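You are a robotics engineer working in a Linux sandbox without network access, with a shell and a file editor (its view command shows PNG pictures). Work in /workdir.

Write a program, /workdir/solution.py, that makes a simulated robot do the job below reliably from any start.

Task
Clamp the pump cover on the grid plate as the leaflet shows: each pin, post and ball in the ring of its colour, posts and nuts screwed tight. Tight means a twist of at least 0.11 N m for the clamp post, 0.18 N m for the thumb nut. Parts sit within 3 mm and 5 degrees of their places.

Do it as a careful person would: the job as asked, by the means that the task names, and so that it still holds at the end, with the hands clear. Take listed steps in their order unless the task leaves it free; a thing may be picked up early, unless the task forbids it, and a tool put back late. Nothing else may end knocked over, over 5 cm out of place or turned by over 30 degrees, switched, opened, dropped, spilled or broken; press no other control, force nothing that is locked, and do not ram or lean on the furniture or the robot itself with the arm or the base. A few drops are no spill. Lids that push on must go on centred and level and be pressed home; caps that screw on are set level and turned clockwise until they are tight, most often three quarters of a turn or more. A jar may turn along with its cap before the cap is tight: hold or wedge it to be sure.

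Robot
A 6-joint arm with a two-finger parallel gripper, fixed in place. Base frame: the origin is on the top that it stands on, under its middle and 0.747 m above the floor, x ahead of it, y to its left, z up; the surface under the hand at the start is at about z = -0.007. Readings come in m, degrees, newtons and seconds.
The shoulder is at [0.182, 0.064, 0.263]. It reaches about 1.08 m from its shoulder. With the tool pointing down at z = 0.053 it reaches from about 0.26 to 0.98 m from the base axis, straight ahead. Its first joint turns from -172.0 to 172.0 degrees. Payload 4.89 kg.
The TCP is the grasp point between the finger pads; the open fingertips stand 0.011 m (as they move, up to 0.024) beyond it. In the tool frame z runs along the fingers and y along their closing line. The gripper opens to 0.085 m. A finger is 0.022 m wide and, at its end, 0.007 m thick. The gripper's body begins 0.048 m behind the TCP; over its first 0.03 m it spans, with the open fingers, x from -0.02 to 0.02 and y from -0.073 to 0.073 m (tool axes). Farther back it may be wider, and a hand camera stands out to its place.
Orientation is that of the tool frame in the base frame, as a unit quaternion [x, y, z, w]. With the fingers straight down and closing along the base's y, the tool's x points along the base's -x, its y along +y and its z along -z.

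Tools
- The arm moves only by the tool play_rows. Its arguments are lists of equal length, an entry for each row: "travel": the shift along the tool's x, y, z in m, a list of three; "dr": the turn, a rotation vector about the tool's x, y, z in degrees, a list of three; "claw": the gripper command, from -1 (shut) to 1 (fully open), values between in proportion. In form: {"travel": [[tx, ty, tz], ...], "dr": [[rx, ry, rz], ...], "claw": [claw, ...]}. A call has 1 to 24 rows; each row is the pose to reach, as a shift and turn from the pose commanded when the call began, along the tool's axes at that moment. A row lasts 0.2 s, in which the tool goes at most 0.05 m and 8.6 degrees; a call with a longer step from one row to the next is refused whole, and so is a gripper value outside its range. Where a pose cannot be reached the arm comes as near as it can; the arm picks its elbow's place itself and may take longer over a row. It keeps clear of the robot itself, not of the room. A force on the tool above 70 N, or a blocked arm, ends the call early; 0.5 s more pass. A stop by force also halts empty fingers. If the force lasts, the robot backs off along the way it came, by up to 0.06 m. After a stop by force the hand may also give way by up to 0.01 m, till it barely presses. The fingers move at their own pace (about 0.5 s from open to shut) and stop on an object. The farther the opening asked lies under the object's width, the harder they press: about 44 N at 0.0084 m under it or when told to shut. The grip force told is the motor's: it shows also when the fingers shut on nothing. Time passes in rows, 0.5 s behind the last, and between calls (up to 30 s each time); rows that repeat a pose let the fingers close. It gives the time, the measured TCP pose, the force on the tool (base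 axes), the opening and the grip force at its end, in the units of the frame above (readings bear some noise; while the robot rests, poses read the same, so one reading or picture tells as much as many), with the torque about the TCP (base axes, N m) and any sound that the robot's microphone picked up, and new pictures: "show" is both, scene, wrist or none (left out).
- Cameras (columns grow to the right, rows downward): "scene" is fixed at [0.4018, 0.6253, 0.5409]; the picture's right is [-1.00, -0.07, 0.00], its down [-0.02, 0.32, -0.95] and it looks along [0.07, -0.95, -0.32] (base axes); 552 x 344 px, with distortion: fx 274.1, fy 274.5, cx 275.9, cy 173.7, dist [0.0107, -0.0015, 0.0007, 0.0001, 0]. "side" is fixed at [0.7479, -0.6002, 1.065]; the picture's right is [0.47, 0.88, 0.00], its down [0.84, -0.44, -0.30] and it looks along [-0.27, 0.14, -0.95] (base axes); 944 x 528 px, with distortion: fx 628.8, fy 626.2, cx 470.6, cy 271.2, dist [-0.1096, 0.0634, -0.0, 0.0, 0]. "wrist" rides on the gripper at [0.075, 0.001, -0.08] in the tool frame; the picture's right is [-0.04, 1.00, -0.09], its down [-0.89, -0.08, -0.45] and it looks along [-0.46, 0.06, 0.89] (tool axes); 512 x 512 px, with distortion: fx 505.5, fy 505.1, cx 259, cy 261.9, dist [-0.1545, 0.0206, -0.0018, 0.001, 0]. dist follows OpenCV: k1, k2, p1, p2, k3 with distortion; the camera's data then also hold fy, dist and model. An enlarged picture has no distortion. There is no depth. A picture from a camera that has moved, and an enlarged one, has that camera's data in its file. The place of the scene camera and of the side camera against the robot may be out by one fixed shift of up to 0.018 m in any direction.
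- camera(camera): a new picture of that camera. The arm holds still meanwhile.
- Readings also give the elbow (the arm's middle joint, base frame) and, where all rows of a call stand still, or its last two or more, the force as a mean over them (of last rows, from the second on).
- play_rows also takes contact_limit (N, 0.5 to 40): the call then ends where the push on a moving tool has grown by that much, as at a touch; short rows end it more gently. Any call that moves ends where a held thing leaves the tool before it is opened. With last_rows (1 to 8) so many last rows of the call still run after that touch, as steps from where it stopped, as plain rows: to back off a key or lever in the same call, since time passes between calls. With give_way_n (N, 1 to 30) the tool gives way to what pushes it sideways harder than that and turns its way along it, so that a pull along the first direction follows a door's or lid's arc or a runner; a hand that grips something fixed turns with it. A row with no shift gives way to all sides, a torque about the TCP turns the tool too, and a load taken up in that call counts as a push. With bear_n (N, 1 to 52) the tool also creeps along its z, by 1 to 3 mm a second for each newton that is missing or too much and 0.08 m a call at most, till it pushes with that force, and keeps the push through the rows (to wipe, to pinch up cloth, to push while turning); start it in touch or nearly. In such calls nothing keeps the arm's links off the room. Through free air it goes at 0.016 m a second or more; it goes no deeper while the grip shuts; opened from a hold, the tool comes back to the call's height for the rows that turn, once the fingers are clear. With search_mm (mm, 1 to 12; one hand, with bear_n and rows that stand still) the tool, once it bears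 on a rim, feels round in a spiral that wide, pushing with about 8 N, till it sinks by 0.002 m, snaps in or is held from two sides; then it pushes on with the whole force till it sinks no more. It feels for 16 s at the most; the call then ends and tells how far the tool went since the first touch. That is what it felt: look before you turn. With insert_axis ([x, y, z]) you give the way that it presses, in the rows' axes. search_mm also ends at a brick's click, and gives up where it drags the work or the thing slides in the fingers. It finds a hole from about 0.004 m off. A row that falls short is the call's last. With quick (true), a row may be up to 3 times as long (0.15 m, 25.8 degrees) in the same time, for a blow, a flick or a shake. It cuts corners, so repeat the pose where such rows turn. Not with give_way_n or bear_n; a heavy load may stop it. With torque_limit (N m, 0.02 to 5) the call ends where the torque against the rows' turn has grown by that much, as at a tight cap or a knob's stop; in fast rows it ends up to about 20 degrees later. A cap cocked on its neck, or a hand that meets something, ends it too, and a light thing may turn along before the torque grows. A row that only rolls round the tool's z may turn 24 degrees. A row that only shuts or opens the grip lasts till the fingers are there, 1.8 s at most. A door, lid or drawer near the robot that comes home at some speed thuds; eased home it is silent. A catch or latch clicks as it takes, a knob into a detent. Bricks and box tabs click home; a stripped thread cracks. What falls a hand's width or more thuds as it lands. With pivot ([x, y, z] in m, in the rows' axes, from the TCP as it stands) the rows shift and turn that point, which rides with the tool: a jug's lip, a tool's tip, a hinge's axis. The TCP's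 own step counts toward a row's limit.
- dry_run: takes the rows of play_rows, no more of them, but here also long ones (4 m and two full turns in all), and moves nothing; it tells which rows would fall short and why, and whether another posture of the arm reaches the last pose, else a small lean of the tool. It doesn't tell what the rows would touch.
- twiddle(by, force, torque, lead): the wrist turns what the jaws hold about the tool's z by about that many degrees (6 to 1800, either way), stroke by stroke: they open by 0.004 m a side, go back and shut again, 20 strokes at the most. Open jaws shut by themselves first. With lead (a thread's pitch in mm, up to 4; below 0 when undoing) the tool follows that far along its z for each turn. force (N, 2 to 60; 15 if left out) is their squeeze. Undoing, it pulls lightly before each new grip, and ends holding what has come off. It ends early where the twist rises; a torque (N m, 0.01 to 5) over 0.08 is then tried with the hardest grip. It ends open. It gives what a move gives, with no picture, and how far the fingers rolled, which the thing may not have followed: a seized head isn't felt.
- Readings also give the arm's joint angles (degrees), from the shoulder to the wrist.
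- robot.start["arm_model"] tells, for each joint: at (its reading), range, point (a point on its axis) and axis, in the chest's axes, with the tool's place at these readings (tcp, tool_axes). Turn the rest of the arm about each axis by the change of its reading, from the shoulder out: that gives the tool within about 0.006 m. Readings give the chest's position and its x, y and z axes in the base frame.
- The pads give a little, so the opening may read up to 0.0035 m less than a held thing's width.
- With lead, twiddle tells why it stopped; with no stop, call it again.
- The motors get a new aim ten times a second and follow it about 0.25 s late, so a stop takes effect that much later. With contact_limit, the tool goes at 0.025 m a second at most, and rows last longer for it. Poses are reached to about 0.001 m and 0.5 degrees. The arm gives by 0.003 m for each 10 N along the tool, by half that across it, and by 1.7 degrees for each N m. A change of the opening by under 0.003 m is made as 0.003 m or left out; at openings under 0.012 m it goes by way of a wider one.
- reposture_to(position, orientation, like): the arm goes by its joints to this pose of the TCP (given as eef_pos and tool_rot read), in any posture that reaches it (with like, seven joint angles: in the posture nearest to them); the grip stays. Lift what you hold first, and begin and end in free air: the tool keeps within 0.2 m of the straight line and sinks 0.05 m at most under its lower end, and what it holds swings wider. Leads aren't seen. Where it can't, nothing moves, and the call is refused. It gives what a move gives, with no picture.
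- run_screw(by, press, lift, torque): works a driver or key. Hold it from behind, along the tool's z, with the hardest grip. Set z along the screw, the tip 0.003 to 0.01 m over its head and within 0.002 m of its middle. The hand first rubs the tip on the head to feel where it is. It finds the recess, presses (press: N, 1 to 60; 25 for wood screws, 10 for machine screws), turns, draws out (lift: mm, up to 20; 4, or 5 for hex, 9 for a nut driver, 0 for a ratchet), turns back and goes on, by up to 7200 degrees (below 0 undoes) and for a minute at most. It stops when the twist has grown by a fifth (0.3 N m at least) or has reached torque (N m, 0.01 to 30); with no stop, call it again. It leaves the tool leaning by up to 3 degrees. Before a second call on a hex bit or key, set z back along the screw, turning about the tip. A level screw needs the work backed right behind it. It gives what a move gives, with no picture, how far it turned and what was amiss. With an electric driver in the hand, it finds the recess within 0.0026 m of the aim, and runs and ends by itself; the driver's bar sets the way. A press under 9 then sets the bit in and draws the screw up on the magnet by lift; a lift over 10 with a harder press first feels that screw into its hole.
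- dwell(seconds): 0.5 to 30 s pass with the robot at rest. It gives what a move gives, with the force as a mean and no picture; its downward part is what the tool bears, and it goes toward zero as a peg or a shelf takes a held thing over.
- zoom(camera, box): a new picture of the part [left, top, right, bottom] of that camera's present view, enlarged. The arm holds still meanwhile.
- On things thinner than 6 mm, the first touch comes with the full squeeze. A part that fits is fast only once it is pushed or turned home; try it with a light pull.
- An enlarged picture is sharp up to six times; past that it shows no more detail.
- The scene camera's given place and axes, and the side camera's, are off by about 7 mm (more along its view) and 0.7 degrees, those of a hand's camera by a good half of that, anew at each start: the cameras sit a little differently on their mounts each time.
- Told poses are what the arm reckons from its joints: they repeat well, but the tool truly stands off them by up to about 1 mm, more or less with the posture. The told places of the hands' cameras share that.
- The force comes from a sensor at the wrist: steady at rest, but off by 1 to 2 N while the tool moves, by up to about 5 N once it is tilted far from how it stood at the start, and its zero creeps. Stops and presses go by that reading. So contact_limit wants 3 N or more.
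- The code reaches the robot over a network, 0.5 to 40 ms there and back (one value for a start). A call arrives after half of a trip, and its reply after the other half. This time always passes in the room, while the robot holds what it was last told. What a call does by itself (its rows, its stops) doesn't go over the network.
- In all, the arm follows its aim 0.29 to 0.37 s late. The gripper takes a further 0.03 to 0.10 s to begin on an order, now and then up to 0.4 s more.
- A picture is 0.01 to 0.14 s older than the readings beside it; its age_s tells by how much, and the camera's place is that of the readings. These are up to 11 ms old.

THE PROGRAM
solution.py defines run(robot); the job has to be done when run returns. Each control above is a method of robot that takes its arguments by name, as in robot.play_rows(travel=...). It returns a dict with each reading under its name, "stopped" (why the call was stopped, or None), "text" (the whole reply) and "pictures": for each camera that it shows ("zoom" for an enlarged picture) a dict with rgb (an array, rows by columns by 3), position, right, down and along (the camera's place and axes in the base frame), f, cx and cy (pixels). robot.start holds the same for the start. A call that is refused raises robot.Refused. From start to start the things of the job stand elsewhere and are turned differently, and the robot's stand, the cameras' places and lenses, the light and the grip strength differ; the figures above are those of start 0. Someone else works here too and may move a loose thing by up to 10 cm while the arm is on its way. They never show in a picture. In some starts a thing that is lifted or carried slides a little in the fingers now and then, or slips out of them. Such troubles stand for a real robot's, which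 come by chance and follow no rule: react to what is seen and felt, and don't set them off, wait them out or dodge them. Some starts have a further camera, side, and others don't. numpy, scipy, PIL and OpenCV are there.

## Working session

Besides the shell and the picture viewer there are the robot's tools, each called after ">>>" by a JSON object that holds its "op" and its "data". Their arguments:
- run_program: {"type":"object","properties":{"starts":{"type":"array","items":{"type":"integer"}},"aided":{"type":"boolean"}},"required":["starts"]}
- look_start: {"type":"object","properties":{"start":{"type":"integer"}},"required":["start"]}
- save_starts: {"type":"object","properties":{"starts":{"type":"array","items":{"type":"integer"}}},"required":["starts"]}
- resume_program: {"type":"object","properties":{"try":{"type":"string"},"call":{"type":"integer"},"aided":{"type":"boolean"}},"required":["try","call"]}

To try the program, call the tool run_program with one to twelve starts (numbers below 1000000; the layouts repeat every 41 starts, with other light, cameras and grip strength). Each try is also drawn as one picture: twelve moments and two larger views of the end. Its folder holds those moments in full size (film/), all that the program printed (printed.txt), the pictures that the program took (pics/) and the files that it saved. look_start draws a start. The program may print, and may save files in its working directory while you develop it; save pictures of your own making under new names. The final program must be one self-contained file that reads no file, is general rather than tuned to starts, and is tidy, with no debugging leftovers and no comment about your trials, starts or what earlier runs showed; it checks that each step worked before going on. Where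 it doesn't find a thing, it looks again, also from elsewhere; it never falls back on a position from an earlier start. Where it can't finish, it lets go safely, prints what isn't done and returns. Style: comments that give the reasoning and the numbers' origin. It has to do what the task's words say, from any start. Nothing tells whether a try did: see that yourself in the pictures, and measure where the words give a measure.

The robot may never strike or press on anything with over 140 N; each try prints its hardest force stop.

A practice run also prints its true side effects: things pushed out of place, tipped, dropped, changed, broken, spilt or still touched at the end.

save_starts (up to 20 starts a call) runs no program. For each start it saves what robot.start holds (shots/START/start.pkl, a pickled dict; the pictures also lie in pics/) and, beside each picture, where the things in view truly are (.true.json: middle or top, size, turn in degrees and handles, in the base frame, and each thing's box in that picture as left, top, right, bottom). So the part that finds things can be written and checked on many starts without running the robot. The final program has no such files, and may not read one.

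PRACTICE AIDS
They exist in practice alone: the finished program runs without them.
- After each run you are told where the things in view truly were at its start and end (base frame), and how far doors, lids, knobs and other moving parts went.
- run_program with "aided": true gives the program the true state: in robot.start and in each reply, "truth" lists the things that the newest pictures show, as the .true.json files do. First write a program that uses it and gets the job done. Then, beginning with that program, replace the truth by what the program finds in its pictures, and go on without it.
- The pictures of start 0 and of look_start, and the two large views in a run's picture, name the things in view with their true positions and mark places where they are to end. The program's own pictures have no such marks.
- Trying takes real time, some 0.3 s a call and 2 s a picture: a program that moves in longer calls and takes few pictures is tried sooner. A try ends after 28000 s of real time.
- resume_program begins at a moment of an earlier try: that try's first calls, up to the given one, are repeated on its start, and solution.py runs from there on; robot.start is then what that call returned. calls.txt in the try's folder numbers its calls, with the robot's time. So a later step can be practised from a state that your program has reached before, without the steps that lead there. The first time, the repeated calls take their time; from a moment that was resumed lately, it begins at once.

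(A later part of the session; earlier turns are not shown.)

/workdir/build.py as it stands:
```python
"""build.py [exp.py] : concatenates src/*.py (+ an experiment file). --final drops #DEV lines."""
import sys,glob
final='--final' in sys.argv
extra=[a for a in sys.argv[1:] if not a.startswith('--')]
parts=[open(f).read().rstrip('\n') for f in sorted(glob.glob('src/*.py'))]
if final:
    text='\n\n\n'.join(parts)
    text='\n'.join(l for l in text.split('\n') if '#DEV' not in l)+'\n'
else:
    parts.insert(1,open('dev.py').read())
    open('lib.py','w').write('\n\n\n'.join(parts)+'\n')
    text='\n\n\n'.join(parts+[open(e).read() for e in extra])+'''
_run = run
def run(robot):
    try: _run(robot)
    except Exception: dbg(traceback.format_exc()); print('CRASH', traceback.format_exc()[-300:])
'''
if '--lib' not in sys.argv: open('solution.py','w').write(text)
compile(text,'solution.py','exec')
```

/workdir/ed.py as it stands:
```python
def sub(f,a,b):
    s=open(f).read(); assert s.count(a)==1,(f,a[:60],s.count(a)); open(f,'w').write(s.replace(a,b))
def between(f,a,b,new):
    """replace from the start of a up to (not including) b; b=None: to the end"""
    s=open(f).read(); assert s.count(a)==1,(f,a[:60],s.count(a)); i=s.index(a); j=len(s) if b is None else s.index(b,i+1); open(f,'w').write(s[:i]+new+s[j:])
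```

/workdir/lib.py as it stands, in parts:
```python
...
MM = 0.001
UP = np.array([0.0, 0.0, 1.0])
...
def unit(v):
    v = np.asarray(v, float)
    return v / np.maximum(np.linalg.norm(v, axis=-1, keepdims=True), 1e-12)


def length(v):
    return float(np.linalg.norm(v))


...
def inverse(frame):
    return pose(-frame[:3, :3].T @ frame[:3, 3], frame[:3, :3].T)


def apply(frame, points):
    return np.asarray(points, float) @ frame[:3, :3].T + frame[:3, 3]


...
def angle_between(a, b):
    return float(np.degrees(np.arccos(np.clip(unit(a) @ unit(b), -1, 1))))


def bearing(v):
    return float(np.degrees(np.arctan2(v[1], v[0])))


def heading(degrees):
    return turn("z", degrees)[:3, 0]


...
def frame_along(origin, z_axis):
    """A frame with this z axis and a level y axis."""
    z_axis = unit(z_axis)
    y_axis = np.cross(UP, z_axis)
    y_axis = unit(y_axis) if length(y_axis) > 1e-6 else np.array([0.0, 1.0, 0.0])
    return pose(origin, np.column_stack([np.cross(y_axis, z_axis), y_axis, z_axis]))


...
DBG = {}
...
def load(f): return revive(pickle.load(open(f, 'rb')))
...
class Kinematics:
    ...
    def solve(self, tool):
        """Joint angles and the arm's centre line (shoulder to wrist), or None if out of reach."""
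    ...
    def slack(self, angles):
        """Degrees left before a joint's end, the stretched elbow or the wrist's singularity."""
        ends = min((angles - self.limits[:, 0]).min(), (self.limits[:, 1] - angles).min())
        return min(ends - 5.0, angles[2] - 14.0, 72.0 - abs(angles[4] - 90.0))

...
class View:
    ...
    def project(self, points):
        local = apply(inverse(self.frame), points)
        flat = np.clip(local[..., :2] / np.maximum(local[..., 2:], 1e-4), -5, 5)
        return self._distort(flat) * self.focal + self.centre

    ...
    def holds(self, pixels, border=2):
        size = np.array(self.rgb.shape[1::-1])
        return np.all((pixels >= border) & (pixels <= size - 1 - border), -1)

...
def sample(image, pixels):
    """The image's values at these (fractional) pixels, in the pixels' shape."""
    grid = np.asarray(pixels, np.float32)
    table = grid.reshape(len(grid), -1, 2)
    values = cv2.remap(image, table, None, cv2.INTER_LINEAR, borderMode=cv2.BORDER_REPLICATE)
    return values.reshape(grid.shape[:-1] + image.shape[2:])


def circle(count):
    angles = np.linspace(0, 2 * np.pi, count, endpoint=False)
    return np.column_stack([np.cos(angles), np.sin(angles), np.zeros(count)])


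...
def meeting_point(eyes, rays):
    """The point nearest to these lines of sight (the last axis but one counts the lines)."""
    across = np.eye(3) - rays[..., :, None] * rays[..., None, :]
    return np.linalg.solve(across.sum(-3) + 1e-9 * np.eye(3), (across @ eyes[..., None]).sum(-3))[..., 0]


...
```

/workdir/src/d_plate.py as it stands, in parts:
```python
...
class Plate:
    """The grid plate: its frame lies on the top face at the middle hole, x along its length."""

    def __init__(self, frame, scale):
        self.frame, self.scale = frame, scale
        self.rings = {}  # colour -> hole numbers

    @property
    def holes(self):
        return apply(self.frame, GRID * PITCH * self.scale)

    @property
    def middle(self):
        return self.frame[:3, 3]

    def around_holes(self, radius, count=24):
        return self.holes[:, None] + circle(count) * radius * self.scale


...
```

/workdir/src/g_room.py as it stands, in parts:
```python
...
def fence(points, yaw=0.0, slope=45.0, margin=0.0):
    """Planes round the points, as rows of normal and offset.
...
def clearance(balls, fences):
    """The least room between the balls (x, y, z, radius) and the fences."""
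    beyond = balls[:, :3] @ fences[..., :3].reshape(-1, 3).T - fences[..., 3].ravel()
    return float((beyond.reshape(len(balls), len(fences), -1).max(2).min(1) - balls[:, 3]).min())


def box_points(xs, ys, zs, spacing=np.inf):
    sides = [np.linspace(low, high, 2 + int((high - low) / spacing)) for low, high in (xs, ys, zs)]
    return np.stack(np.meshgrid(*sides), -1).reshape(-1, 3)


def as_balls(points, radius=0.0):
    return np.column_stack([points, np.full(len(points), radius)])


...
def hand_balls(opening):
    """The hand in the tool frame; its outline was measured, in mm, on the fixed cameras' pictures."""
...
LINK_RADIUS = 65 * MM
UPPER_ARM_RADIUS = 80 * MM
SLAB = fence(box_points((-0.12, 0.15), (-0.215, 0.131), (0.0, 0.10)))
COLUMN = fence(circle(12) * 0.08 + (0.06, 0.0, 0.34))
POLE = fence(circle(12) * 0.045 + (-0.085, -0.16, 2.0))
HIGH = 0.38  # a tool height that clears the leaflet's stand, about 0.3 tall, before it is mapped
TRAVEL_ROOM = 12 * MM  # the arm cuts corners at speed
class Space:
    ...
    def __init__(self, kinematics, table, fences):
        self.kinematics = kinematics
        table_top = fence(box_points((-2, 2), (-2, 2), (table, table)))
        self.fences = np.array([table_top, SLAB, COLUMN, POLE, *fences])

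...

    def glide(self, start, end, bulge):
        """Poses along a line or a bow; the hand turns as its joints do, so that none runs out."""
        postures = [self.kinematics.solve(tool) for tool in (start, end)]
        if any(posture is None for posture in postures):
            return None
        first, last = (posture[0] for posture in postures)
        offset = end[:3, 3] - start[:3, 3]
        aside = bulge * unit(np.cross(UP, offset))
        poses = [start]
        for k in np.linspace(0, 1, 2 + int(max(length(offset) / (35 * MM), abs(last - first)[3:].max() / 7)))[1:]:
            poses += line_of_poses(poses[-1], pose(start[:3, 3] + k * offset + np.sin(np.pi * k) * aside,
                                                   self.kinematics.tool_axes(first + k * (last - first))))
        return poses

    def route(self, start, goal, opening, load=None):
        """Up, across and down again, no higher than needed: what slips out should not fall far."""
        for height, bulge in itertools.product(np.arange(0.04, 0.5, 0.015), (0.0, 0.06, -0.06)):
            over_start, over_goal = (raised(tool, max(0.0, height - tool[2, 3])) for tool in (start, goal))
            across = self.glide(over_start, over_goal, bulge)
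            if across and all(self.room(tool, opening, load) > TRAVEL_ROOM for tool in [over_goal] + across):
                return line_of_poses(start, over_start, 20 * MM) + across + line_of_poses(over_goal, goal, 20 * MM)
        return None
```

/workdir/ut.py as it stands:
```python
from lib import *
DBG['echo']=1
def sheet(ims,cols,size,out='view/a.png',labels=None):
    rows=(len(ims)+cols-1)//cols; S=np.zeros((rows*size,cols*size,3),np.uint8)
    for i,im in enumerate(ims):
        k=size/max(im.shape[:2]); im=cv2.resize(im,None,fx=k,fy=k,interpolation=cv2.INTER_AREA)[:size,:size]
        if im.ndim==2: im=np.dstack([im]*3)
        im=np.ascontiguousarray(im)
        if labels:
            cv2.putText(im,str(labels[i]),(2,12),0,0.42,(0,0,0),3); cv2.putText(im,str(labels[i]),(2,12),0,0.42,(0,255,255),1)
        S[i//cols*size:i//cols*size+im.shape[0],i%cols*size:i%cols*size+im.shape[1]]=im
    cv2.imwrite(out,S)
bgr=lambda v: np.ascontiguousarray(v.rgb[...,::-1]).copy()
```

>>> {"op": "run_program", "data": {"starts": [44,45,46,47,50,51,53,55,56,17,13,60], "aided": true}}

```text
start 44: the program ran to its end; ended at 204 s after 118 calls; force stops 0; side effects: none; picture: runs/016_start44/film.png
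truly, at the start (base frame, m): locating pin middle [0.361, -0.234, 0.013], turned 34.0 degrees; locating pin middle [0.267, -0.221, 0.013], turned -40.0 degrees; rest pin middle [0.484, 0.007, 0.008], turned 89.0 degrees; tooling ball middle [0.267, -0.046, 0.022], turned -107.0 degrees; pump cover middle [0.821, 0.094, 0.006], turned -18.0 degrees; clamp arm middle [0.753, -0.227, -0.003], turned -113.0 degrees; clamp arm middle [0.959, -0.183, -0.003], turned 142.0 degrees; clamp post middle [0.409, -0.217, 0.003], turned 105.0 degrees; thumb nut middle [0.525, -0.239, 0.001], turned 62.0 degrees; clamp post middle [0.663, 0.02, 0.003], turned -126.0 degrees; thumb nut middle [0.819, -0.047, 0.001], turned -117.0 degrees; fixture leaflet middle [0.414, 0.18, 0.116], turned -1.0 degrees; pin holder middle [0.309, -0.123, 0.001], turned 8.0 degrees
truly, at the end (base frame, m): locating pin middle [0.361, -0.234, 0.013], turned 34.0 degrees; locating pin middle [0.267, -0.221, 0.013], turned -40.0 degrees; rest pin middle [0.484, 0.007, 0.008], turned 89.0 degrees; tooling ball middle [0.267, -0.046, 0.022], turned -107.0 degrees; pump cover middle [0.821, 0.094, 0.006], turned -18.0 degrees; clamp arm middle [0.753, -0.227, -0.003], turned -113.0 degrees; clamp arm middle [0.959, -0.183, -0.003], turned 142.0 degrees; clamp post middle [0.409, -0.217, 0.003], turned 105.0 degrees; thumb nut middle [0.525, -0.239, 0.001], turned 62.0 degrees; clamp post middle [0.663, 0.02, 0.003], turned -126.0 degrees; thumb nut middle [0.819, -0.047, 0.001], turned -117.0 degrees

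start 45: the program ran to its end; ended at 204 s after 107 calls; force stops 0; side effects: none; picture: runs/016_start45/film.png
truly, at the start (base frame, m): locating pin middle [0.154, -0.293, 0.018], turned 65.0 degrees; locating pin middle [0.45, -0.333, 0.022], turned 175.0 degrees; rest pin middle [0.584, -0.185, 0.014], turned 41.0 degrees; tooling ball middle [0.54, -0.457, 0.028], turned -155.0 degrees; pump cover middle [0.76, -0.247, 0.011], turned -158.0 degrees; clamp arm middle [0.875, -0.427, 0.003], turned 140.0 degrees; clamp arm middle [0.794, -0.129, 0.003], turned -174.0 degrees; clamp post middle [0.177, -0.368, 0.008], turned 141.0 degrees; thumb nut middle [0.645, -0.224, 0.007], turned -7.0 degrees; clamp post middle [0.647, -0.437, 0.008], turned 157.0 degrees; thumb nut middle [0.838, -0.329, 0.007], turned -51.0 degrees; fixture leaflet middle [0.52, 0.017, 0.125], turned 2.0 degrees
truly, at the end (base frame, m): locating pin middle [0.154, -0.293, 0.018], turned 65.0 degrees; locating pin middle [0.45, -0.333, 0.022], turned 175.0 degrees; rest pin middle [0.584, -0.185, 0.014], turned 41.0 degrees; tooling ball middle [0.54, -0.457, 0.028], turned -155.0 degrees; pump cover middle [0.76, -0.247, 0.011], turned -158.0 degrees; clamp arm middle [0.875, -0.427, 0.003], turned 140.0 degrees; clamp arm middle [0.794, -0.129, 0.003], turned -174.0 degrees; clamp post middle [0.177, -0.368, 0.008], turned 141.0 degrees; thumb nut middle [0.645, -0.224, 0.007], turned -7.0 degrees; clamp post middle [0.647, -0.437, 0.008], turned 157.0 degrees; thumb nut middle [0.838, -0.329, 0.007], turned -51.0 degrees

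start 46: the program ran to its end; ended at 207 s after 114 calls; force stops 0; side effects: none; picture: runs/016_start46/film.png
truly, at the start (base frame, m): locating pin middle [0.508, -0.327, 0.016], turned 23.0 degrees; locating pin middle [0.735, -0.017, 0.016], turned -18.0 degrees; rest pin middle [0.517, -0.105, 0.016], turned -101.0 degrees; tooling ball middle [0.493, 0.036, 0.026], turned 39.0 degrees; pump cover middle [0.88, 0.188, 0.009], turned -32.0 degrees; clamp arm middle [0.703, 0.075, 0.001], turned 36.0 degrees; clamp arm middle [0.893, 0.049, 0.001], turned -7.0 degrees; clamp post middle [0.325, -0.037, 0.007], turned 101.0 degrees; thumb nut middle [0.757, -0.105, 0.005], turned -65.0 degrees; clamp post middle [0.635, -0.19, 0.007], turned -7.0 degrees; thumb nut middle [0.969, 0.152, 0.005], turned -98.0 degrees; pin holder middle [0.379, -0.204, 0.005], turned 21.0 degrees
truly, at the end (base frame, m): locating pin middle [0.508, -0.327, 0.016], turned 23.0 degrees; locating pin middle [0.735, -0.017, 0.016], turned -18.0 degrees; rest pin middle [0.517, -0.105, 0.016], turned -101.0 degrees; tooling ball middle [0.493, 0.036, 0.026], turned 39.0 degrees; pump cover middle [0.88, 0.188, 0.009], turned -32.0 degrees; clamp arm middle [0.703, 0.075, 0.001], turned 36.0 degrees; clamp arm middle [0.893, 0.049, 0.001], turned -7.0 degrees; clamp post middle [0.325, -0.037, 0.007], turned 101.0 degrees; thumb nut middle [0.757, -0.105, 0.005], turned -65.0 degrees; clamp post middle [0.635, -0.19, 0.007], turned -7.0 degrees; thumb nut middle [0.969, 0.152, 0.005], turned -98.0 degrees

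start 47: the program ran to its end; ended at 203 s after 106 calls; force stops 0; side effects: none; picture: runs/016_start47/film.png
truly, at the start (base frame, m): locating pin middle [0.501, -0.281, 0.014], turned -22.0 degrees; locating pin middle [0.585, -0.117, 0.014], turned -118.0 degrees; rest pin middle [0.414, -0.373, 0.009], turned 173.0 degrees; tooling ball middle [0.491, -0.186, 0.023], turned -71.0 degrees; pump cover middle [0.792, -0.178, 0.007], turned 23.0 degrees; clamp arm middle [0.776, -0.278, -0.002], turned 15.0 degrees; clamp arm middle [1.018, -0.248, -0.002], turned -86.0 degrees; clamp post middle [0.437, -0.288, 0.004], turned 130.0 degrees; thumb nut middle [0.871, -0.346, 0.002], turned -16.0 degrees; clamp post middle [0.582, -0.057, 0.004], turned -161.0 degrees; thumb nut middle [0.746, -0.108, 0.002], turned 113.0 degrees
truly, at the end (base frame, m): locating pin middle [0.501, -0.281, 0.014], turned -22.0 degrees; locating pin middle [0.585, -0.117, 0.014], turned -118.0 degrees; rest pin middle [0.414, -0.373, 0.009], turned 173.0 degrees; tooling ball middle [0.491, -0.186, 0.023], turned -71.0 degrees; pump cover middle [0.792, -0.178, 0.007], turned 23.0 degrees; clamp arm middle [0.776, -0.278, -0.002], turned 15.0 degrees; clamp arm middle [1.018, -0.248, -0.002], turned -86.0 degrees; clamp post middle [0.437, -0.288, 0.004], turned 130.0 degrees; thumb nut middle [0.871, -0.346, 0.002], turned -16.0 degrees; clamp post middle [0.582, -0.057, 0.004], turned -161.0 degrees; thumb nut middle [0.746, -0.108, 0.002], turned 113.0 degrees

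start 50: the program ran to its end; ended at 219 s after 104 calls; force stops 0; side effects: none; picture: runs/016_start50/film.png
truly, at the start (base frame, m): locating pin middle [0.61, -0.24, 0.015], turned -74.0 degrees; locating pin middle [0.488, 0.052, 0.015], turned 31.0 degrees; rest pin middle [0.57, 0.109, 0.01], turned -144.0 degrees; tooling ball middle [0.611, -0.136, 0.024], turned 72.0 degrees; pump cover middle [0.779, 0.222, 0.008], turned 10.0 degrees; clamp arm middle [0.915, 0.192, -0.001], turned -5.0 degrees; clamp arm middle [0.952, 0.094, -0.001], turned 105.0 degrees; clamp post middle [0.608, 0.052, 0.005], turned 9.0 degrees; thumb nut middle [0.877, -0.034, 0.003], turned 15.0 degrees; clamp post middle [0.525, -0.215, 0.005], turned -124.0 degrees; thumb nut middle [0.903, 0.082, 0.003], turned 170.0 degrees; fixture leaflet middle [0.505, 0.293, 0.119], turned 39.0 degrees; cylinder leaflet middle [0.285, 0.648, 0.119], turned -147.0 degrees
truly, at the end (base frame, m): locating pin middle [0.61, -0.24, 0.015], turned -74.0 degrees; locating pin middle [0.488, 0.052, 0.015], turned 31.0 degrees; rest pin middle [0.57, 0.109, 0.01], turned -144.0 degrees; tooling ball middle [0.611, -0.136, 0.024], turned 72.0 degrees; pump cover middle [0.779, 0.222, 0.008], turned 10.0 degrees; clamp arm middle [0.915, 0.192, -0.001], turned -5.0 degrees; clamp arm middle [0.952, 0.094, -0.001], turned 105.0 degrees; clamp post middle [0.608, 0.052, 0.005], turned 9.0 degrees; thumb nut middle [0.877, -0.034, 0.003], turned 15.0 degrees; clamp post middle [0.525, -0.215, 0.005], turned -124.0 degrees; thumb nut middle [0.903, 0.082, 0.003], turned 170.0 degrees

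start 51: the program ran to its end; ended at 94 s after 14 calls; force stops 0; side effects: none; picture: runs/016_start51/film.png
truly, at the start (base frame, m): locating pin middle [0.612, -0.001, 0.017], turned -38.0 degrees; locating pin middle [0.569, -0.06, 0.017], turned 167.0 degrees; rest pin middle [0.595, -0.266, 0.012], turned -156.0 degrees; tooling ball middle [0.441, -0.257, 0.026], turned 161.0 degrees; pump cover middle [0.701, 0.024, 0.01], turned 90.0 degrees; clamp arm middle [0.761, -0.214, 0.001], turned 129.0 degrees; clamp arm middle [0.793, -0.062, 0.001], turned 112.0 degrees; clamp post middle [0.365, -0.254, 0.007], turned 165.0 degrees; thumb nut middle [0.839, -0.236, 0.006], turned 2.0 degrees; clamp post middle [0.326, -0.034, 0.007], turned -29.0 degrees; thumb nut middle [0.93, -0.193, 0.006], turned -57.0 degrees; fixture leaflet middle [0.429, 0.155, 0.136], turned 8.0 degrees
truly, at the end (base frame, m): locating pin middle [0.612, -0.001, 0.017], turned -38.0 degrees; locating pin middle [0.569, -0.06, 0.017], turned 167.0 degrees; rest pin middle [0.595, -0.266, 0.012], turned -156.0 degrees; tooling ball middle [0.441, -0.257, 0.026], turned 161.0 degrees; pump cover middle [0.701, 0.024, 0.01], turned 90.0 degrees; clamp arm middle [0.761, -0.214, 0.001], turned 129.0 degrees; clamp arm middle [0.793, -0.062, 0.001], turned 112.0 degrees; clamp post middle [0.365, -0.254, 0.007], turned 165.0 degrees; thumb nut middle [0.839, -0.236, 0.006], turned 2.0 degrees; clamp post middle [0.326, -0.034, 0.007], turned -29.0 degrees; thumb nut middle [0.93, -0.193, 0.006], turned -57.0 degrees; pin holder middle [0.261, -0.163, 0.005], turned -3.0 degrees

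start 53: the program ran to its end; ended at 230 s after 110 calls; force stops 0; side effects: none; picture: runs/016_start53/film.png
truly, at the start (base frame, m): locating pin middle [0.056, -0.895, 0.02], turned -80.0 degrees; locating pin middle [0.427, -0.696, 0.02], turned -145.0 degrees; rest pin middle [0.378, -0.812, 0.015], turned 86.0 degrees; tooling ball middle [0.413, -0.747, 0.029], turned -1.0 degrees; pump cover middle [0.187, -0.675, 0.012], turned -86.0 degrees; clamp arm middle [0.292, -0.37, 0.003], turned -22.0 degrees; clamp arm middle [0.426, -0.502, 0.003], turned -68.0 degrees; clamp post middle [0.421, -0.831, 0.009], turned 132.0 degrees; thumb nut middle [0.211, -0.419, 0.008], turned 146.0 degrees; clamp post middle [0.211, -0.539, 0.011], turned -130.0 degrees; thumb nut middle [0.475, -0.505, 0.008], turned 176.0 degrees; fixture leaflet middle [-0.014, -0.539, 0.139], turned 76.0 degrees
truly, at the end (base frame, m): locating pin middle [0.056, -0.895, 0.02], turned -80.0 degrees; locating pin middle [0.427, -0.696, 0.02], turned -145.0 degrees; rest pin middle [0.378, -0.812, 0.015], turned 86.0 degrees; tooling ball middle [0.413, -0.747, 0.029], turned -1.0 degrees; pump cover middle [0.187, -0.675, 0.012], turned -86.0 degrees; clamp arm middle [0.292, -0.37, 0.003], turned -22.0 degrees; clamp arm middle [0.426, -0.502, 0.003], turned -68.0 degrees; clamp post middle [0.421, -0.831, 0.009], turned 132.0 degrees; thumb nut middle [0.211, -0.419, 0.008], turned 146.0 degrees; clamp post middle [0.211, -0.539, 0.011], turned -130.0 degrees; thumb nut middle [0.475, -0.505, 0.008], turned 176.0 degrees; pin holder middle [0.228, -0.874, 0.007], turned 82.0 degrees

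start 55: the program ran to its end; ended at 200 s after 106 calls; force stops 0; side effects: none; picture: runs/016_start55/film.png
truly, at the start (base frame, m): locating pin middle [0.576, -0.248, 0.019], turned -34.0 degrees; locating pin middle [0.369, -0.264, 0.019], turned -16.0 degrees; rest pin middle [0.305, -0.439, 0.014], turned 68.0 degrees; tooling ball middle [0.435, -0.251, 0.007], turned -177.0 degrees; pump cover middle [0.542, -0.517, 0.011], turned 102.0 degrees; clamp arm middle [0.783, -0.478, 0.003], turned -36.0 degrees; clamp arm middle [0.612, -0.258, 0.003], turned -88.0 degrees; clamp post middle [0.525, -0.214, 0.008], turned 71.0 degrees; thumb nut middle [0.757, -0.303, 0.007], turned 126.0 degrees; clamp post middle [0.478, -0.202, 0.008], turned -27.0 degrees; thumb nut middle [0.774, -0.19, 0.007], turned -129.0 degrees; pin holder middle [0.198, -0.362, 0.006], turned -13.0 degrees
truly, at the end (base frame, m): locating pin middle [0.576, -0.248, 0.019], turned -34.0 degrees; locating pin middle [0.369, -0.264, 0.019], turned -16.0 degrees; rest pin middle [0.305, -0.439, 0.014], turned 68.0 degrees; tooling ball middle [0.435, -0.251, 0.007], turned -177.0 degrees; pump cover middle [0.542, -0.517, 0.011], turned 102.0 degrees; clamp arm middle [0.783, -0.478, 0.003], turned -36.0 degrees; clamp arm middle [0.612, -0.258, 0.003], turned -88.0 degrees; clamp post middle [0.525, -0.214, 0.008], turned 71.0 degrees; thumb nut middle [0.757, -0.303, 0.007], turned 126.0 degrees; clamp post middle [0.478, -0.202, 0.008], turned -27.0 degrees; thumb nut middle [0.774, -0.19, 0.007], turned -129.0 degrees

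start 56: the program ran to its end; ended at 202 s after 109 calls; force stops 0; side effects: none; picture: runs/016_start56/film.png
truly, at the start (base frame, m): locating pin middle [0.417, -0.292, 0.024], turned -24.0 degrees; locating pin middle [0.229, -0.416, 0.019], turned -139.0 degrees; rest pin middle [0.477, -0.199, 0.014], turned 34.0 degrees; tooling ball middle [0.627, -0.177, 0.007], turned -6.0 degrees; pump cover middle [0.773, -0.237, 0.012], turned 165.0 degrees; clamp arm middle [0.639, -0.443, 0.003], turned 25.0 degrees; clamp arm middle [0.821, -0.438, 0.003], turned -85.0 degrees; clamp post middle [0.318, -0.379, 0.009], turned 144.0 degrees; thumb nut middle [0.786, -0.381, 0.007], turned -99.0 degrees; clamp post middle [0.484, -0.147, 0.009], turned 31.0 degrees; thumb nut middle [0.707, -0.333, 0.007], turned 78.0 degrees; pin holder middle [0.3, -0.178, 0.007], turned -55.0 degrees
truly, at the end (base frame, m): locating pin middle [0.417, -0.292, 0.024], turned -24.0 degrees; locating pin middle [0.229, -0.416, 0.019], turned -139.0 degrees; rest pin middle [0.477, -0.199, 0.014], turned 34.0 degrees; tooling ball middle [0.627, -0.177, 0.007], turned -6.0 degrees; pump cover middle [0.773, -0.237, 0.012], turned 165.0 degrees; clamp arm middle [0.639, -0.443, 0.003], turned 25.0 degrees; clamp arm middle [0.821, -0.438, 0.003], turned -85.0 degrees; clamp post middle [0.318, -0.379, 0.009], turned 144.0 degrees; thumb nut middle [0.786, -0.381, 0.007], turned -99.0 degrees; clamp post middle [0.484, -0.147, 0.009], turned 31.0 degrees; thumb nut middle [0.707, -0.333, 0.007], turned 78.0 degrees

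start 17: the program ran to its end; ended at 202 s after 111 calls; force stops 0; side effects: none; picture: runs/016_start17/film.png
truly, at the start (base frame, m): locating pin middle [0.264, -0.539, 0.016], turned 111.0 degrees; locating pin middle [0.312, -0.197, 0.016], turned -79.0 degrees; rest pin middle [0.408, -0.56, 0.011], turned 91.0 degrees; tooling ball middle [0.318, -0.401, 0.026], turned 48.0 degrees; pump cover middle [0.787, -0.331, 0.009], turned -104.0 degrees; clamp arm middle [0.905, -0.432, 0.0], turned 39.0 degrees; clamp arm middle [0.618, -0.275, 0.0], turned -40.0 degrees; clamp post middle [0.398, -0.276, 0.006], turned -176.0 degrees; thumb nut middle [0.719, -0.479, 0.005], turned -171.0 degrees; clamp post middle [0.443, -0.507, 0.006], turned -139.0 degrees; thumb nut middle [0.743, -0.409, 0.005], turned 109.0 degrees; pin holder middle [0.244, -0.306, 0.004], turned -49.0 degrees
truly, at the end (base frame, m): locating pin middle [0.264, -0.539, 0.016], turned 111.0 degrees; locating pin middle [0.312, -0.197, 0.016], turned -79.0 degrees; rest pin middle [0.408, -0.56, 0.011], turned 91.0 degrees; tooling ball middle [0.318, -0.401, 0.026], turned 48.0 degrees; pump cover middle [0.787, -0.331, 0.009], turned -104.0 degrees; clamp arm middle [0.905, -0.432, 0.0], turned 39.0 degrees; clamp arm middle [0.618, -0.275, 0.0], turned -40.0 degrees; clamp post middle [0.398, -0.276, 0.006], turned -176.0 degrees; thumb nut middle [0.719, -0.479, 0.005], turned -171.0 degrees; clamp post middle [0.443, -0.507, 0.006], turned -139.0 degrees; thumb nut middle [0.743, -0.409, 0.005], turned 109.0 degrees

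start 13: the program ran to its end; ended at 216 s after 111 calls; force stops 0; side effects: none; picture: runs/016_start13/film.png
truly, at the start (base frame, m): locating pin middle [0.462, -0.262, 0.018], turned -101.0 degrees; locating pin middle [0.429, -0.045, 0.018], turned -151.0 degrees; rest pin middle [0.515, -0.049, 0.013], turned -164.0 degrees; tooling ball middle [0.572, -0.302, 0.027], turned 113.0 degrees; pump cover middle [0.874, -0.096, 0.011], turned -173.0 degrees; clamp arm middle [0.763, -0.07, 0.002], turned 8.0 degrees; clamp arm middle [0.73, -0.289, 0.002], turned 56.0 degrees; clamp post middle [0.305, -0.079, 0.008], turned -67.0 degrees; thumb nut middle [0.83, -0.314, 0.006], turned 53.0 degrees; clamp post middle [0.727, -0.135, 0.011], turned -2.0 degrees; thumb nut middle [0.596, -0.013, 0.006], turned -131.0 degrees; fixture leaflet middle [0.619, 0.168, 0.135], turned 0.0 degrees; pin holder middle [0.358, -0.184, 0.006], turned 11.0 degrees
truly, at the end (base frame, m): locating pin middle [0.462, -0.262, 0.018], turned -101.0 degrees; locating pin middle [0.429, -0.045, 0.018], turned -151.0 degrees; rest pin middle [0.515, -0.049, 0.013], turned -164.0 degrees; tooling ball middle [0.572, -0.302, 0.027], turned 113.0 degrees; pump cover middle [0.874, -0.096, 0.011], turned -173.0 degrees; clamp arm middle [0.763, -0.07, 0.002], turned 8.0 degrees; clamp arm middle [0.73, -0.289, 0.002], turned 56.0 degrees; clamp post middle [0.305, -0.079, 0.008], turned -67.0 degrees; thumb nut middle [0.83, -0.314, 0.006], turned 53.0 degrees; clamp post middle [0.727, -0.135, 0.011], turned -2.0 degrees; thumb nut middle [0.596, -0.013, 0.006], turned -131.0 degrees

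start 60: the program ran to its end; ended at 206 s after 115 calls; force stops 0; side effects: none; picture: runs/016_start60/film.png
truly, at the start (base frame, m): locating pin middle [0.563, -0.33, 0.016], turned -7.0 degrees; locating pin middle [0.495, -0.234, 0.016], turned 77.0 degrees; rest pin middle [0.351, -0.325, 0.011], turned 165.0 degrees; tooling ball middle [0.577, -0.053, 0.025], turned -145.0 degrees; pump cover middle [0.97, -0.205, 0.009], turned 67.0 degrees; clamp arm middle [0.664, -0.011, 0.001], turned 0.0 degrees; clamp arm middle [0.793, -0.034, 0.001], turned 113.0 degrees; clamp post middle [0.371, -0.062, 0.006], turned -59.0 degrees; thumb nut middle [0.83, -0.129, 0.005], turned -82.0 degrees; clamp post middle [0.244, -0.111, 0.006], turned 58.0 degrees; thumb nut middle [0.886, 0.131, 0.005], turned -133.0 degrees; pin holder middle [0.378, -0.167, 0.004], turned 31.0 degrees
truly, at the end (base frame, m): locating pin middle [0.563, -0.33, 0.016], turned -7.0 degrees; locating pin middle [0.495, -0.234, 0.016], turned 77.0 degrees; rest pin middle [0.351, -0.325, 0.011], turned 165.0 degrees; tooling ball middle [0.577, -0.053, 0.025], turned -145.0 degrees; pump cover middle [0.97, -0.205, 0.009], turned 67.0 degrees; clamp arm middle [0.664, -0.011, 0.001], turned 0.0 degrees; clamp arm middle [0.793, -0.034, 0.001], turned 113.0 degrees; clamp post middle [0.371, -0.062, 0.006], turned -59.0 degrees; thumb nut middle [0.83, -0.129, 0.005], turned -82.0 degrees; clamp post middle [0.244, -0.111, 0.006], turned 58.0 degrees; thumb nut middle [0.886, 0.131, 0.005], turned -133.0 degrees
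```

```bash
cd /workdir; cut -c1-250 runs/016_start51/log.txt | head -30; grep -v -e '^vantage.*True' runs/016_*/log.txt | grep -v start51 | cut -c1-200 | grep -v -E ':-?[0-9]+ [0-9]+$'
```

```text
vantage [ 0.5438 -0.2536  0.    ] 0 0 True
-25 35
vantage [ 0.5226 -0.1447  0.    ] 0 0 True
vantage [ 0.1781 -0.3037  0.    ] -15 0 True
no vantage [ 0.357  -0.2838  0.    ]
no vantage [ 0.5359 -0.264   0.    ]
no vantage [ 0.7148 -0.2441  0.    ]
no vantage [ 0.8937 -0.2242  0.    ]
no vantage [0.865  0.0342 0.    ]
no vantage [0.6861 0.0143 0.    ]
no vantage [ 0.5072 -0.0056  0.    ]
no vantage [ 0.3283 -0.0254  0.    ]
no vantage [ 0.1494 -0.0453  0.    ]
no vantage [0.2874 0.1612 0.15  ]
no vantage [0.4167 0.1756 0.15  ]
no vantage [0.5558 0.191  0.15  ]
no vantage [0.685  0.2054 0.15  ]
no vantage [ 0.5226 -0.1447  0.    ]
no vantage [ 0.5226 -0.1447  0.    ]
no vantage [ 0.1691 -0.1047  0.4586]
no vantage [ 0.1691 -0.1047  0.4586]
no vantage [ 0.1691 -0.1047  0.4586]
no vantage [ 0.1691 -0.1047  0.4586]
calib [ 0.1691 -0.1047  0.4586] 0.9691418402723033 4.3429448078993826e-14
no vantage [ 0.262  -0.1605  0.006 ]
no vantage [ 0.262  -0.1605  0.006 ]
no vantage [ 0.3221 -0.0313  0.0083]
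no vantage [ 0.3221 -0.0313  0.0083]
no vantage [ 0.3634 -0.2523  0.0081]
no vantage [ 0.3634 -0.2523  0.0081]
runs/016_start13/log.txt:calib [ 0.6041 -0.173   0.0103] 0.9748902190940756 9.12349482232698e-06
runs/016_start17/log.txt:calib [ 0.5127 -0.4141  0.0086] 0.9897259038950639 1.8429797396851168e-05
runs/016_start44/log.txt:calib [ 0.5669 -0.1284  0.0067] 0.9486932858020017 1.2113860891938694e-05
runs/016_start45/log.txt:calib [ 0.5644 -0.3347  0.0112] 0.956482645079819 1.3175284796258444e-05
runs/016_start46/log.txt:calib [ 0.6176 -0.0487  0.0098] 0.9476204496117071 1.0381608477468343e-05
runs/016_start47/log.txt:calib [ 0.6138 -0.2103  0.0068] 0.9759204526159445 1.9393795556569768e-05
runs/016_start50/log.txt:calib [0.7068 0.0017 0.008 ] 0.962648653750165 1.4242325046088383e-05
runs/016_start53/log.txt:calib [ 0.3134 -0.5922  0.0127] 0.9919544409901229 2.6420697547893668e-05
runs/016_start55/log.txt:calib [ 0.5029 -0.3818  0.0114] 0.9694433860794502 1.439474254284756e-05
runs/016_start56/log.txt:calib [ 0.5277 -0.2977  0.0112] 0.9844156828208132 1.3980768878922578e-05
runs/016_start60/log.txt:calib [ 0.618  -0.1369  0.0084] 0.9239909307709587 1.3608146383781855e-05
```

```bash
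cd /workdir && python3 - <<'E'
from ed import *
between('src/g_room.py','COLUMN =','HIGH =','''COLUMNS = np.array([fence(circle(12) * 0.08 + (0.06, 0.0, 0.34)),
                    fence(circle(12) * 0.045 + (-0.085, -0.16, 2.0))])
''')
between('src/g_room.py','        self.fences = np.array([table_top','    def glide','''        self.fences = np.array([table_top, SLAB, *fences])

    def room(self, tool, opening, load=None, leeway=0.0):
        """Clearance of arm, hand and load (points in the tool frame); -inf if out of reach.

        A way may use `leeway` (0 to 1) of the reserve that a goal keeps from the arm's own limits.
        """
        posture = self.kinematics.solve(tool)
        if posture is None or self.kinematics.slack(posture[0]) < -4 * leeway:
            return -np.inf
        line, hand = posture[1], hand_balls(round(opening, 3))
        if load is not None:
            hand = np.vstack([hand, as_balls(load)])
        hand = np.column_stack([apply(tool, hand[:, :3]), hand[:, 3]])
        balls = np.vstack([hand, as_balls(np.linspace(line[2:-1], line[3:], 7).reshape(-1, 3), LINK_RADIUS)])
        from_upper_arm = (cdist(hand[:, :3], np.linspace(line[0], line[1], 12)).min(1) - hand[:, 3]).min()
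        if min(from_upper_arm - UPPER_ARM_RADIUS, clearance(balls, COLUMNS)) < -8 * MM * leeway:
            return -np.inf
        return clearance(balls, self.fences)

''')
sub('src/g_room.py','self.room(tool, opening, load) > TRAVEL_ROOM for tool','self.room(tool, opening, load, 1) > TRAVEL_ROOM for tool')
E
cat >> ut.py <<'E'
import glob,re
FILES={int(re.search(r'start(\d+)',f).group(1)):f for f in sorted(glob.glob('runs/*/data.pkl')) if '016_start51' not in f}
E
cat > src/h_find.py <<'E'
# ------------------------------------------------------------ finding things

def stereo_points(views):
    """Points of printed matter, from features matched between neighbouring views."""
    sift, matcher = cv2.SIFT_create(contrastThreshold=0.02), cv2.BFMatcher()
    features = [(view, *sift.detectAndCompute(cv2.cvtColor(view.rgb, cv2.COLOR_RGB2GRAY), None))
                for view in views]
    clouds = [np.zeros((0, 3))]
    for (a, keys_a, codes_a), (b, keys_b, codes_b) in zip(features, features[1:]):
        if min(len(keys_a), len(keys_b)) < 2:
            continue
        pixels = np.reshape([(keys_a[best.queryIdx].pt, keys_b[best.trainIdx].pt)
                             for best, second in matcher.knnMatch(codes_a, codes_b, 2)
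                             if best.distance < 0.8 * second.distance], (-1, 2, 2))
        rays = np.stack([a.rays(pixels[:, 0]), b.rays(pixels[:, 1])], 1)
        points = meeting_point(np.array([a.eye, b.eye]), rays)
        clouds.append(points[np.linalg.norm(a.project(points) - pixels[:, 0], axis=1) < 2.0])
    return np.vstack(clouds)


def leaflet_fence(views, plate, side):
    """A fence round the leaning sheet that stands on this side (+1 or -1) of the plate, or None."""
    points = stereo_points(views)
    x, y, z = apply(inverse(plate.frame), points).T
    points = points[(abs(x) < 0.6) & (side * y > 0.1) & (side * y < 0.6) & (z > 0) & (z < HIGH)]
    if len(points) < 40:
        return None
    sheet = points[:0]
    for a, b, c in np.random.default_rng(0).choice(points, (400, 3)):
        normal = unit(np.cross(b - a, c - a))
        near = points[abs((points - a) @ normal) < 4 * MM]
        if length(normal) > 0.5 and abs(normal[2]) < 0.8 and len(near) > len(sheet):
            sheet = near
    if len(sheet) < 40:
        return None
    sheet = sheet[(cdist(sheet, sheet) < 0.03).sum(1) >= 4]  # lone points are mismatches
    normal = np.linalg.svd(sheet - sheet.mean(0), full_matrices=False)[2][2]
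    normal *= np.sign(normal @ (views[0].eye - sheet[0]))
    face = frame_along(sheet.mean(0), normal)  # its x runs down the sheet
    local = apply(inverse(face), sheet)
    border = 25 * MM  # blank paper round the print
    foot = (plate.table - face[2, 3]) / face[2, 0]
    corners = apply(face, box_points((local[:, 0].min() - border, foot),
                                     (local[:, 1].min() - border, local[:, 1].max() + border), (0, 0)))
    behind = corners - 0.3 * heading(bearing(normal))  # the stand and the bench's back rail
    DBG['leaf'] = sheet, corners  #DEV
    return fence(np.vstack([corners, behind]), bearing(normal), max(0, 90 - angle_between(normal, UP)), 3 * MM)
E
python3 - <<'E'
from ed import *
sub('/workdir/src/d_plate.py','''    def around_holes(''','''    @property
    def table(self):
        """The height of the table, which the plate is bolted onto."""
        return self.middle[2] - 14 * MM * self.scale

    def around_holes(''')
E
python3 build.py --lib; cat > t1.py <<'E'
from ut import *
ims=[];L=[]
for s,f in FILES.items():
    D=load(f); t=time.time(); fe=leaflet_fence(D['leaf'],D['plate'],1)
    sh,c=DBG['leaf']; print(s,len(D['leaf']),len(sh),'top',c[:,2].max().round(3),'w',round(length(c[0]-c[4]),3),fe[12],round(time.time()-t,2), leaflet_fence(D['leaf'],D['plate'],-1))
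    for v in (D['leaf'][0],D['leaf'][-1]):
        im=bgr(v); P=c[[0,2,6,4]]
        for a,b in zip(P,np.roll(P,1,0)):
            for u in v.project(np.linspace(a,b,80)):
                if v.holds(u): cv2.circle(im,tuple(u.astype(int).tolist()),2,(255,0,255),-1)
        ims.append(im);L.append(s)
sheet(ims,7,210,labels=L)
E
python3 t1.py
```

```text
41 4 1131 top 0.299 w 0.512 [0.8285 0.2472 0.5024 0.0177] 0.51 None
43 4 1103 top 0.274 w 0.477 [-0.7709 -0.3953  0.4994 -0.3015] 0.38 None
48 4 1194 top 0.278 w 0.465 [ 0.1235 -0.8557  0.5025  0.1704] 0.53 None
13 4 939 top 0.29 w 0.479 [-0.0055 -0.8662  0.4997 -0.058 ] 0.4 None
17 4 1268 top 0.263 w 0.459 [-0.193  -0.8437  0.5009  0.0568] 0.45 None
44 4 963 top 0.261 w 0.448 [-0.0187 -0.8663  0.4992 -0.0825] 0.37 None
45 4 940 top 0.27 w 0.448 [ 0.0349 -0.8653  0.5     0.0876] 0.39 None
46 4 1249 top 0.27 w 0.459 [ 0.2342 -0.8334  0.5006 -0.0109] 0.44 None
47 4 1188 top 0.288 w 0.499 [ 0.0347 -0.8644  0.5016 -0.0142] 0.37 None
50 4 1292 top 0.264 w 0.455 [ 0.5469 -0.6709  0.5007  0.1617] 0.34 None
53 4 1063 top 0.296 w 0.503 [ 0.8378 -0.2105  0.5038  0.1965] 0.42 None
55 4 917 top 0.303 w 0.49 [-0.0347 -0.8658  0.4992  0.1158] 0.33 None
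56 4 1147 top 0.269 w 0.464 [-0.0983 -0.8596  0.5014  0.0144] 0.32 None
60 4 1155 top 0.275 w 0.457 [ 0.1225 -0.8572  0.5002 -0.0178] 0.31 None
```

View /workdir/view/a.png

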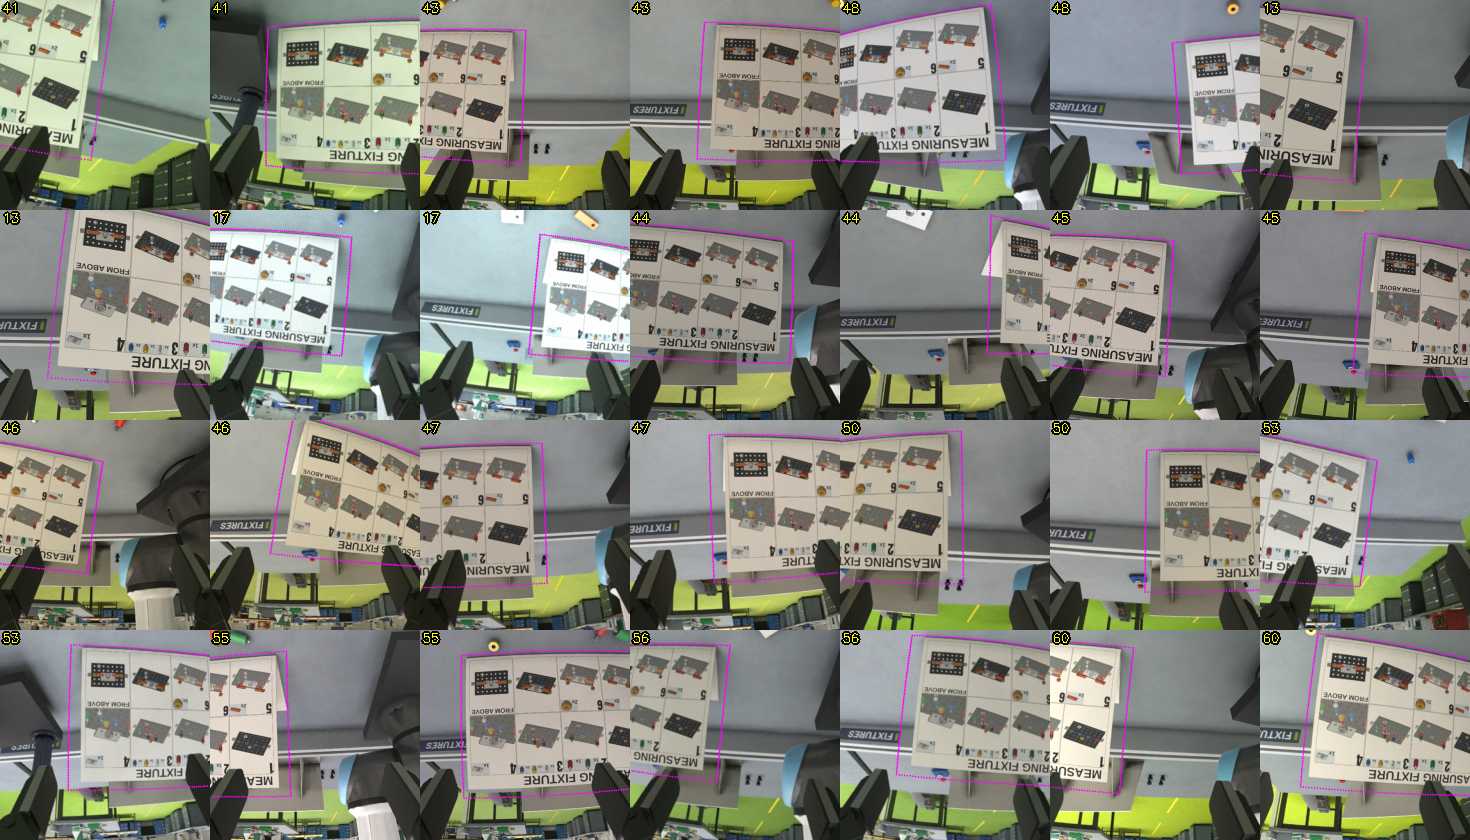

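```bash
cd /workdir && sed -i 's/border = 25 \* MM/border = 15 * MM/' src/h_find.py && python3 build.py --lib; cat > t1.py <<'E'
from ut import *
ims=[];L=[]
for s,f in FILES.items():
    D=load(f); fe=leaflet_fence(D['leaf'],D['plate'],1)
    sh,c=DBG['leaf']
    u,w=np.meshgrid(np.linspace(0,1,480),np.linspace(0,1,320))
    P=c[0]+u[...,None]*(c[4]-c[0])+w[...,None]*(c[2]-c[0])
    v=max(D['leaf'],key=lambda v:v.holds(v.project(P[::8,::8])).mean())
    ims.append(sample(bgr(v),v.project(P))[25:]); L.append(s)
ims.append(ims[0]*0)
cv2.imwrite('view/a.png',np.vstack([np.hstack(ims[i:i+3]) for i in range(0,15,3)]))
E
python3 t1.py
```

```text
(no output)
```

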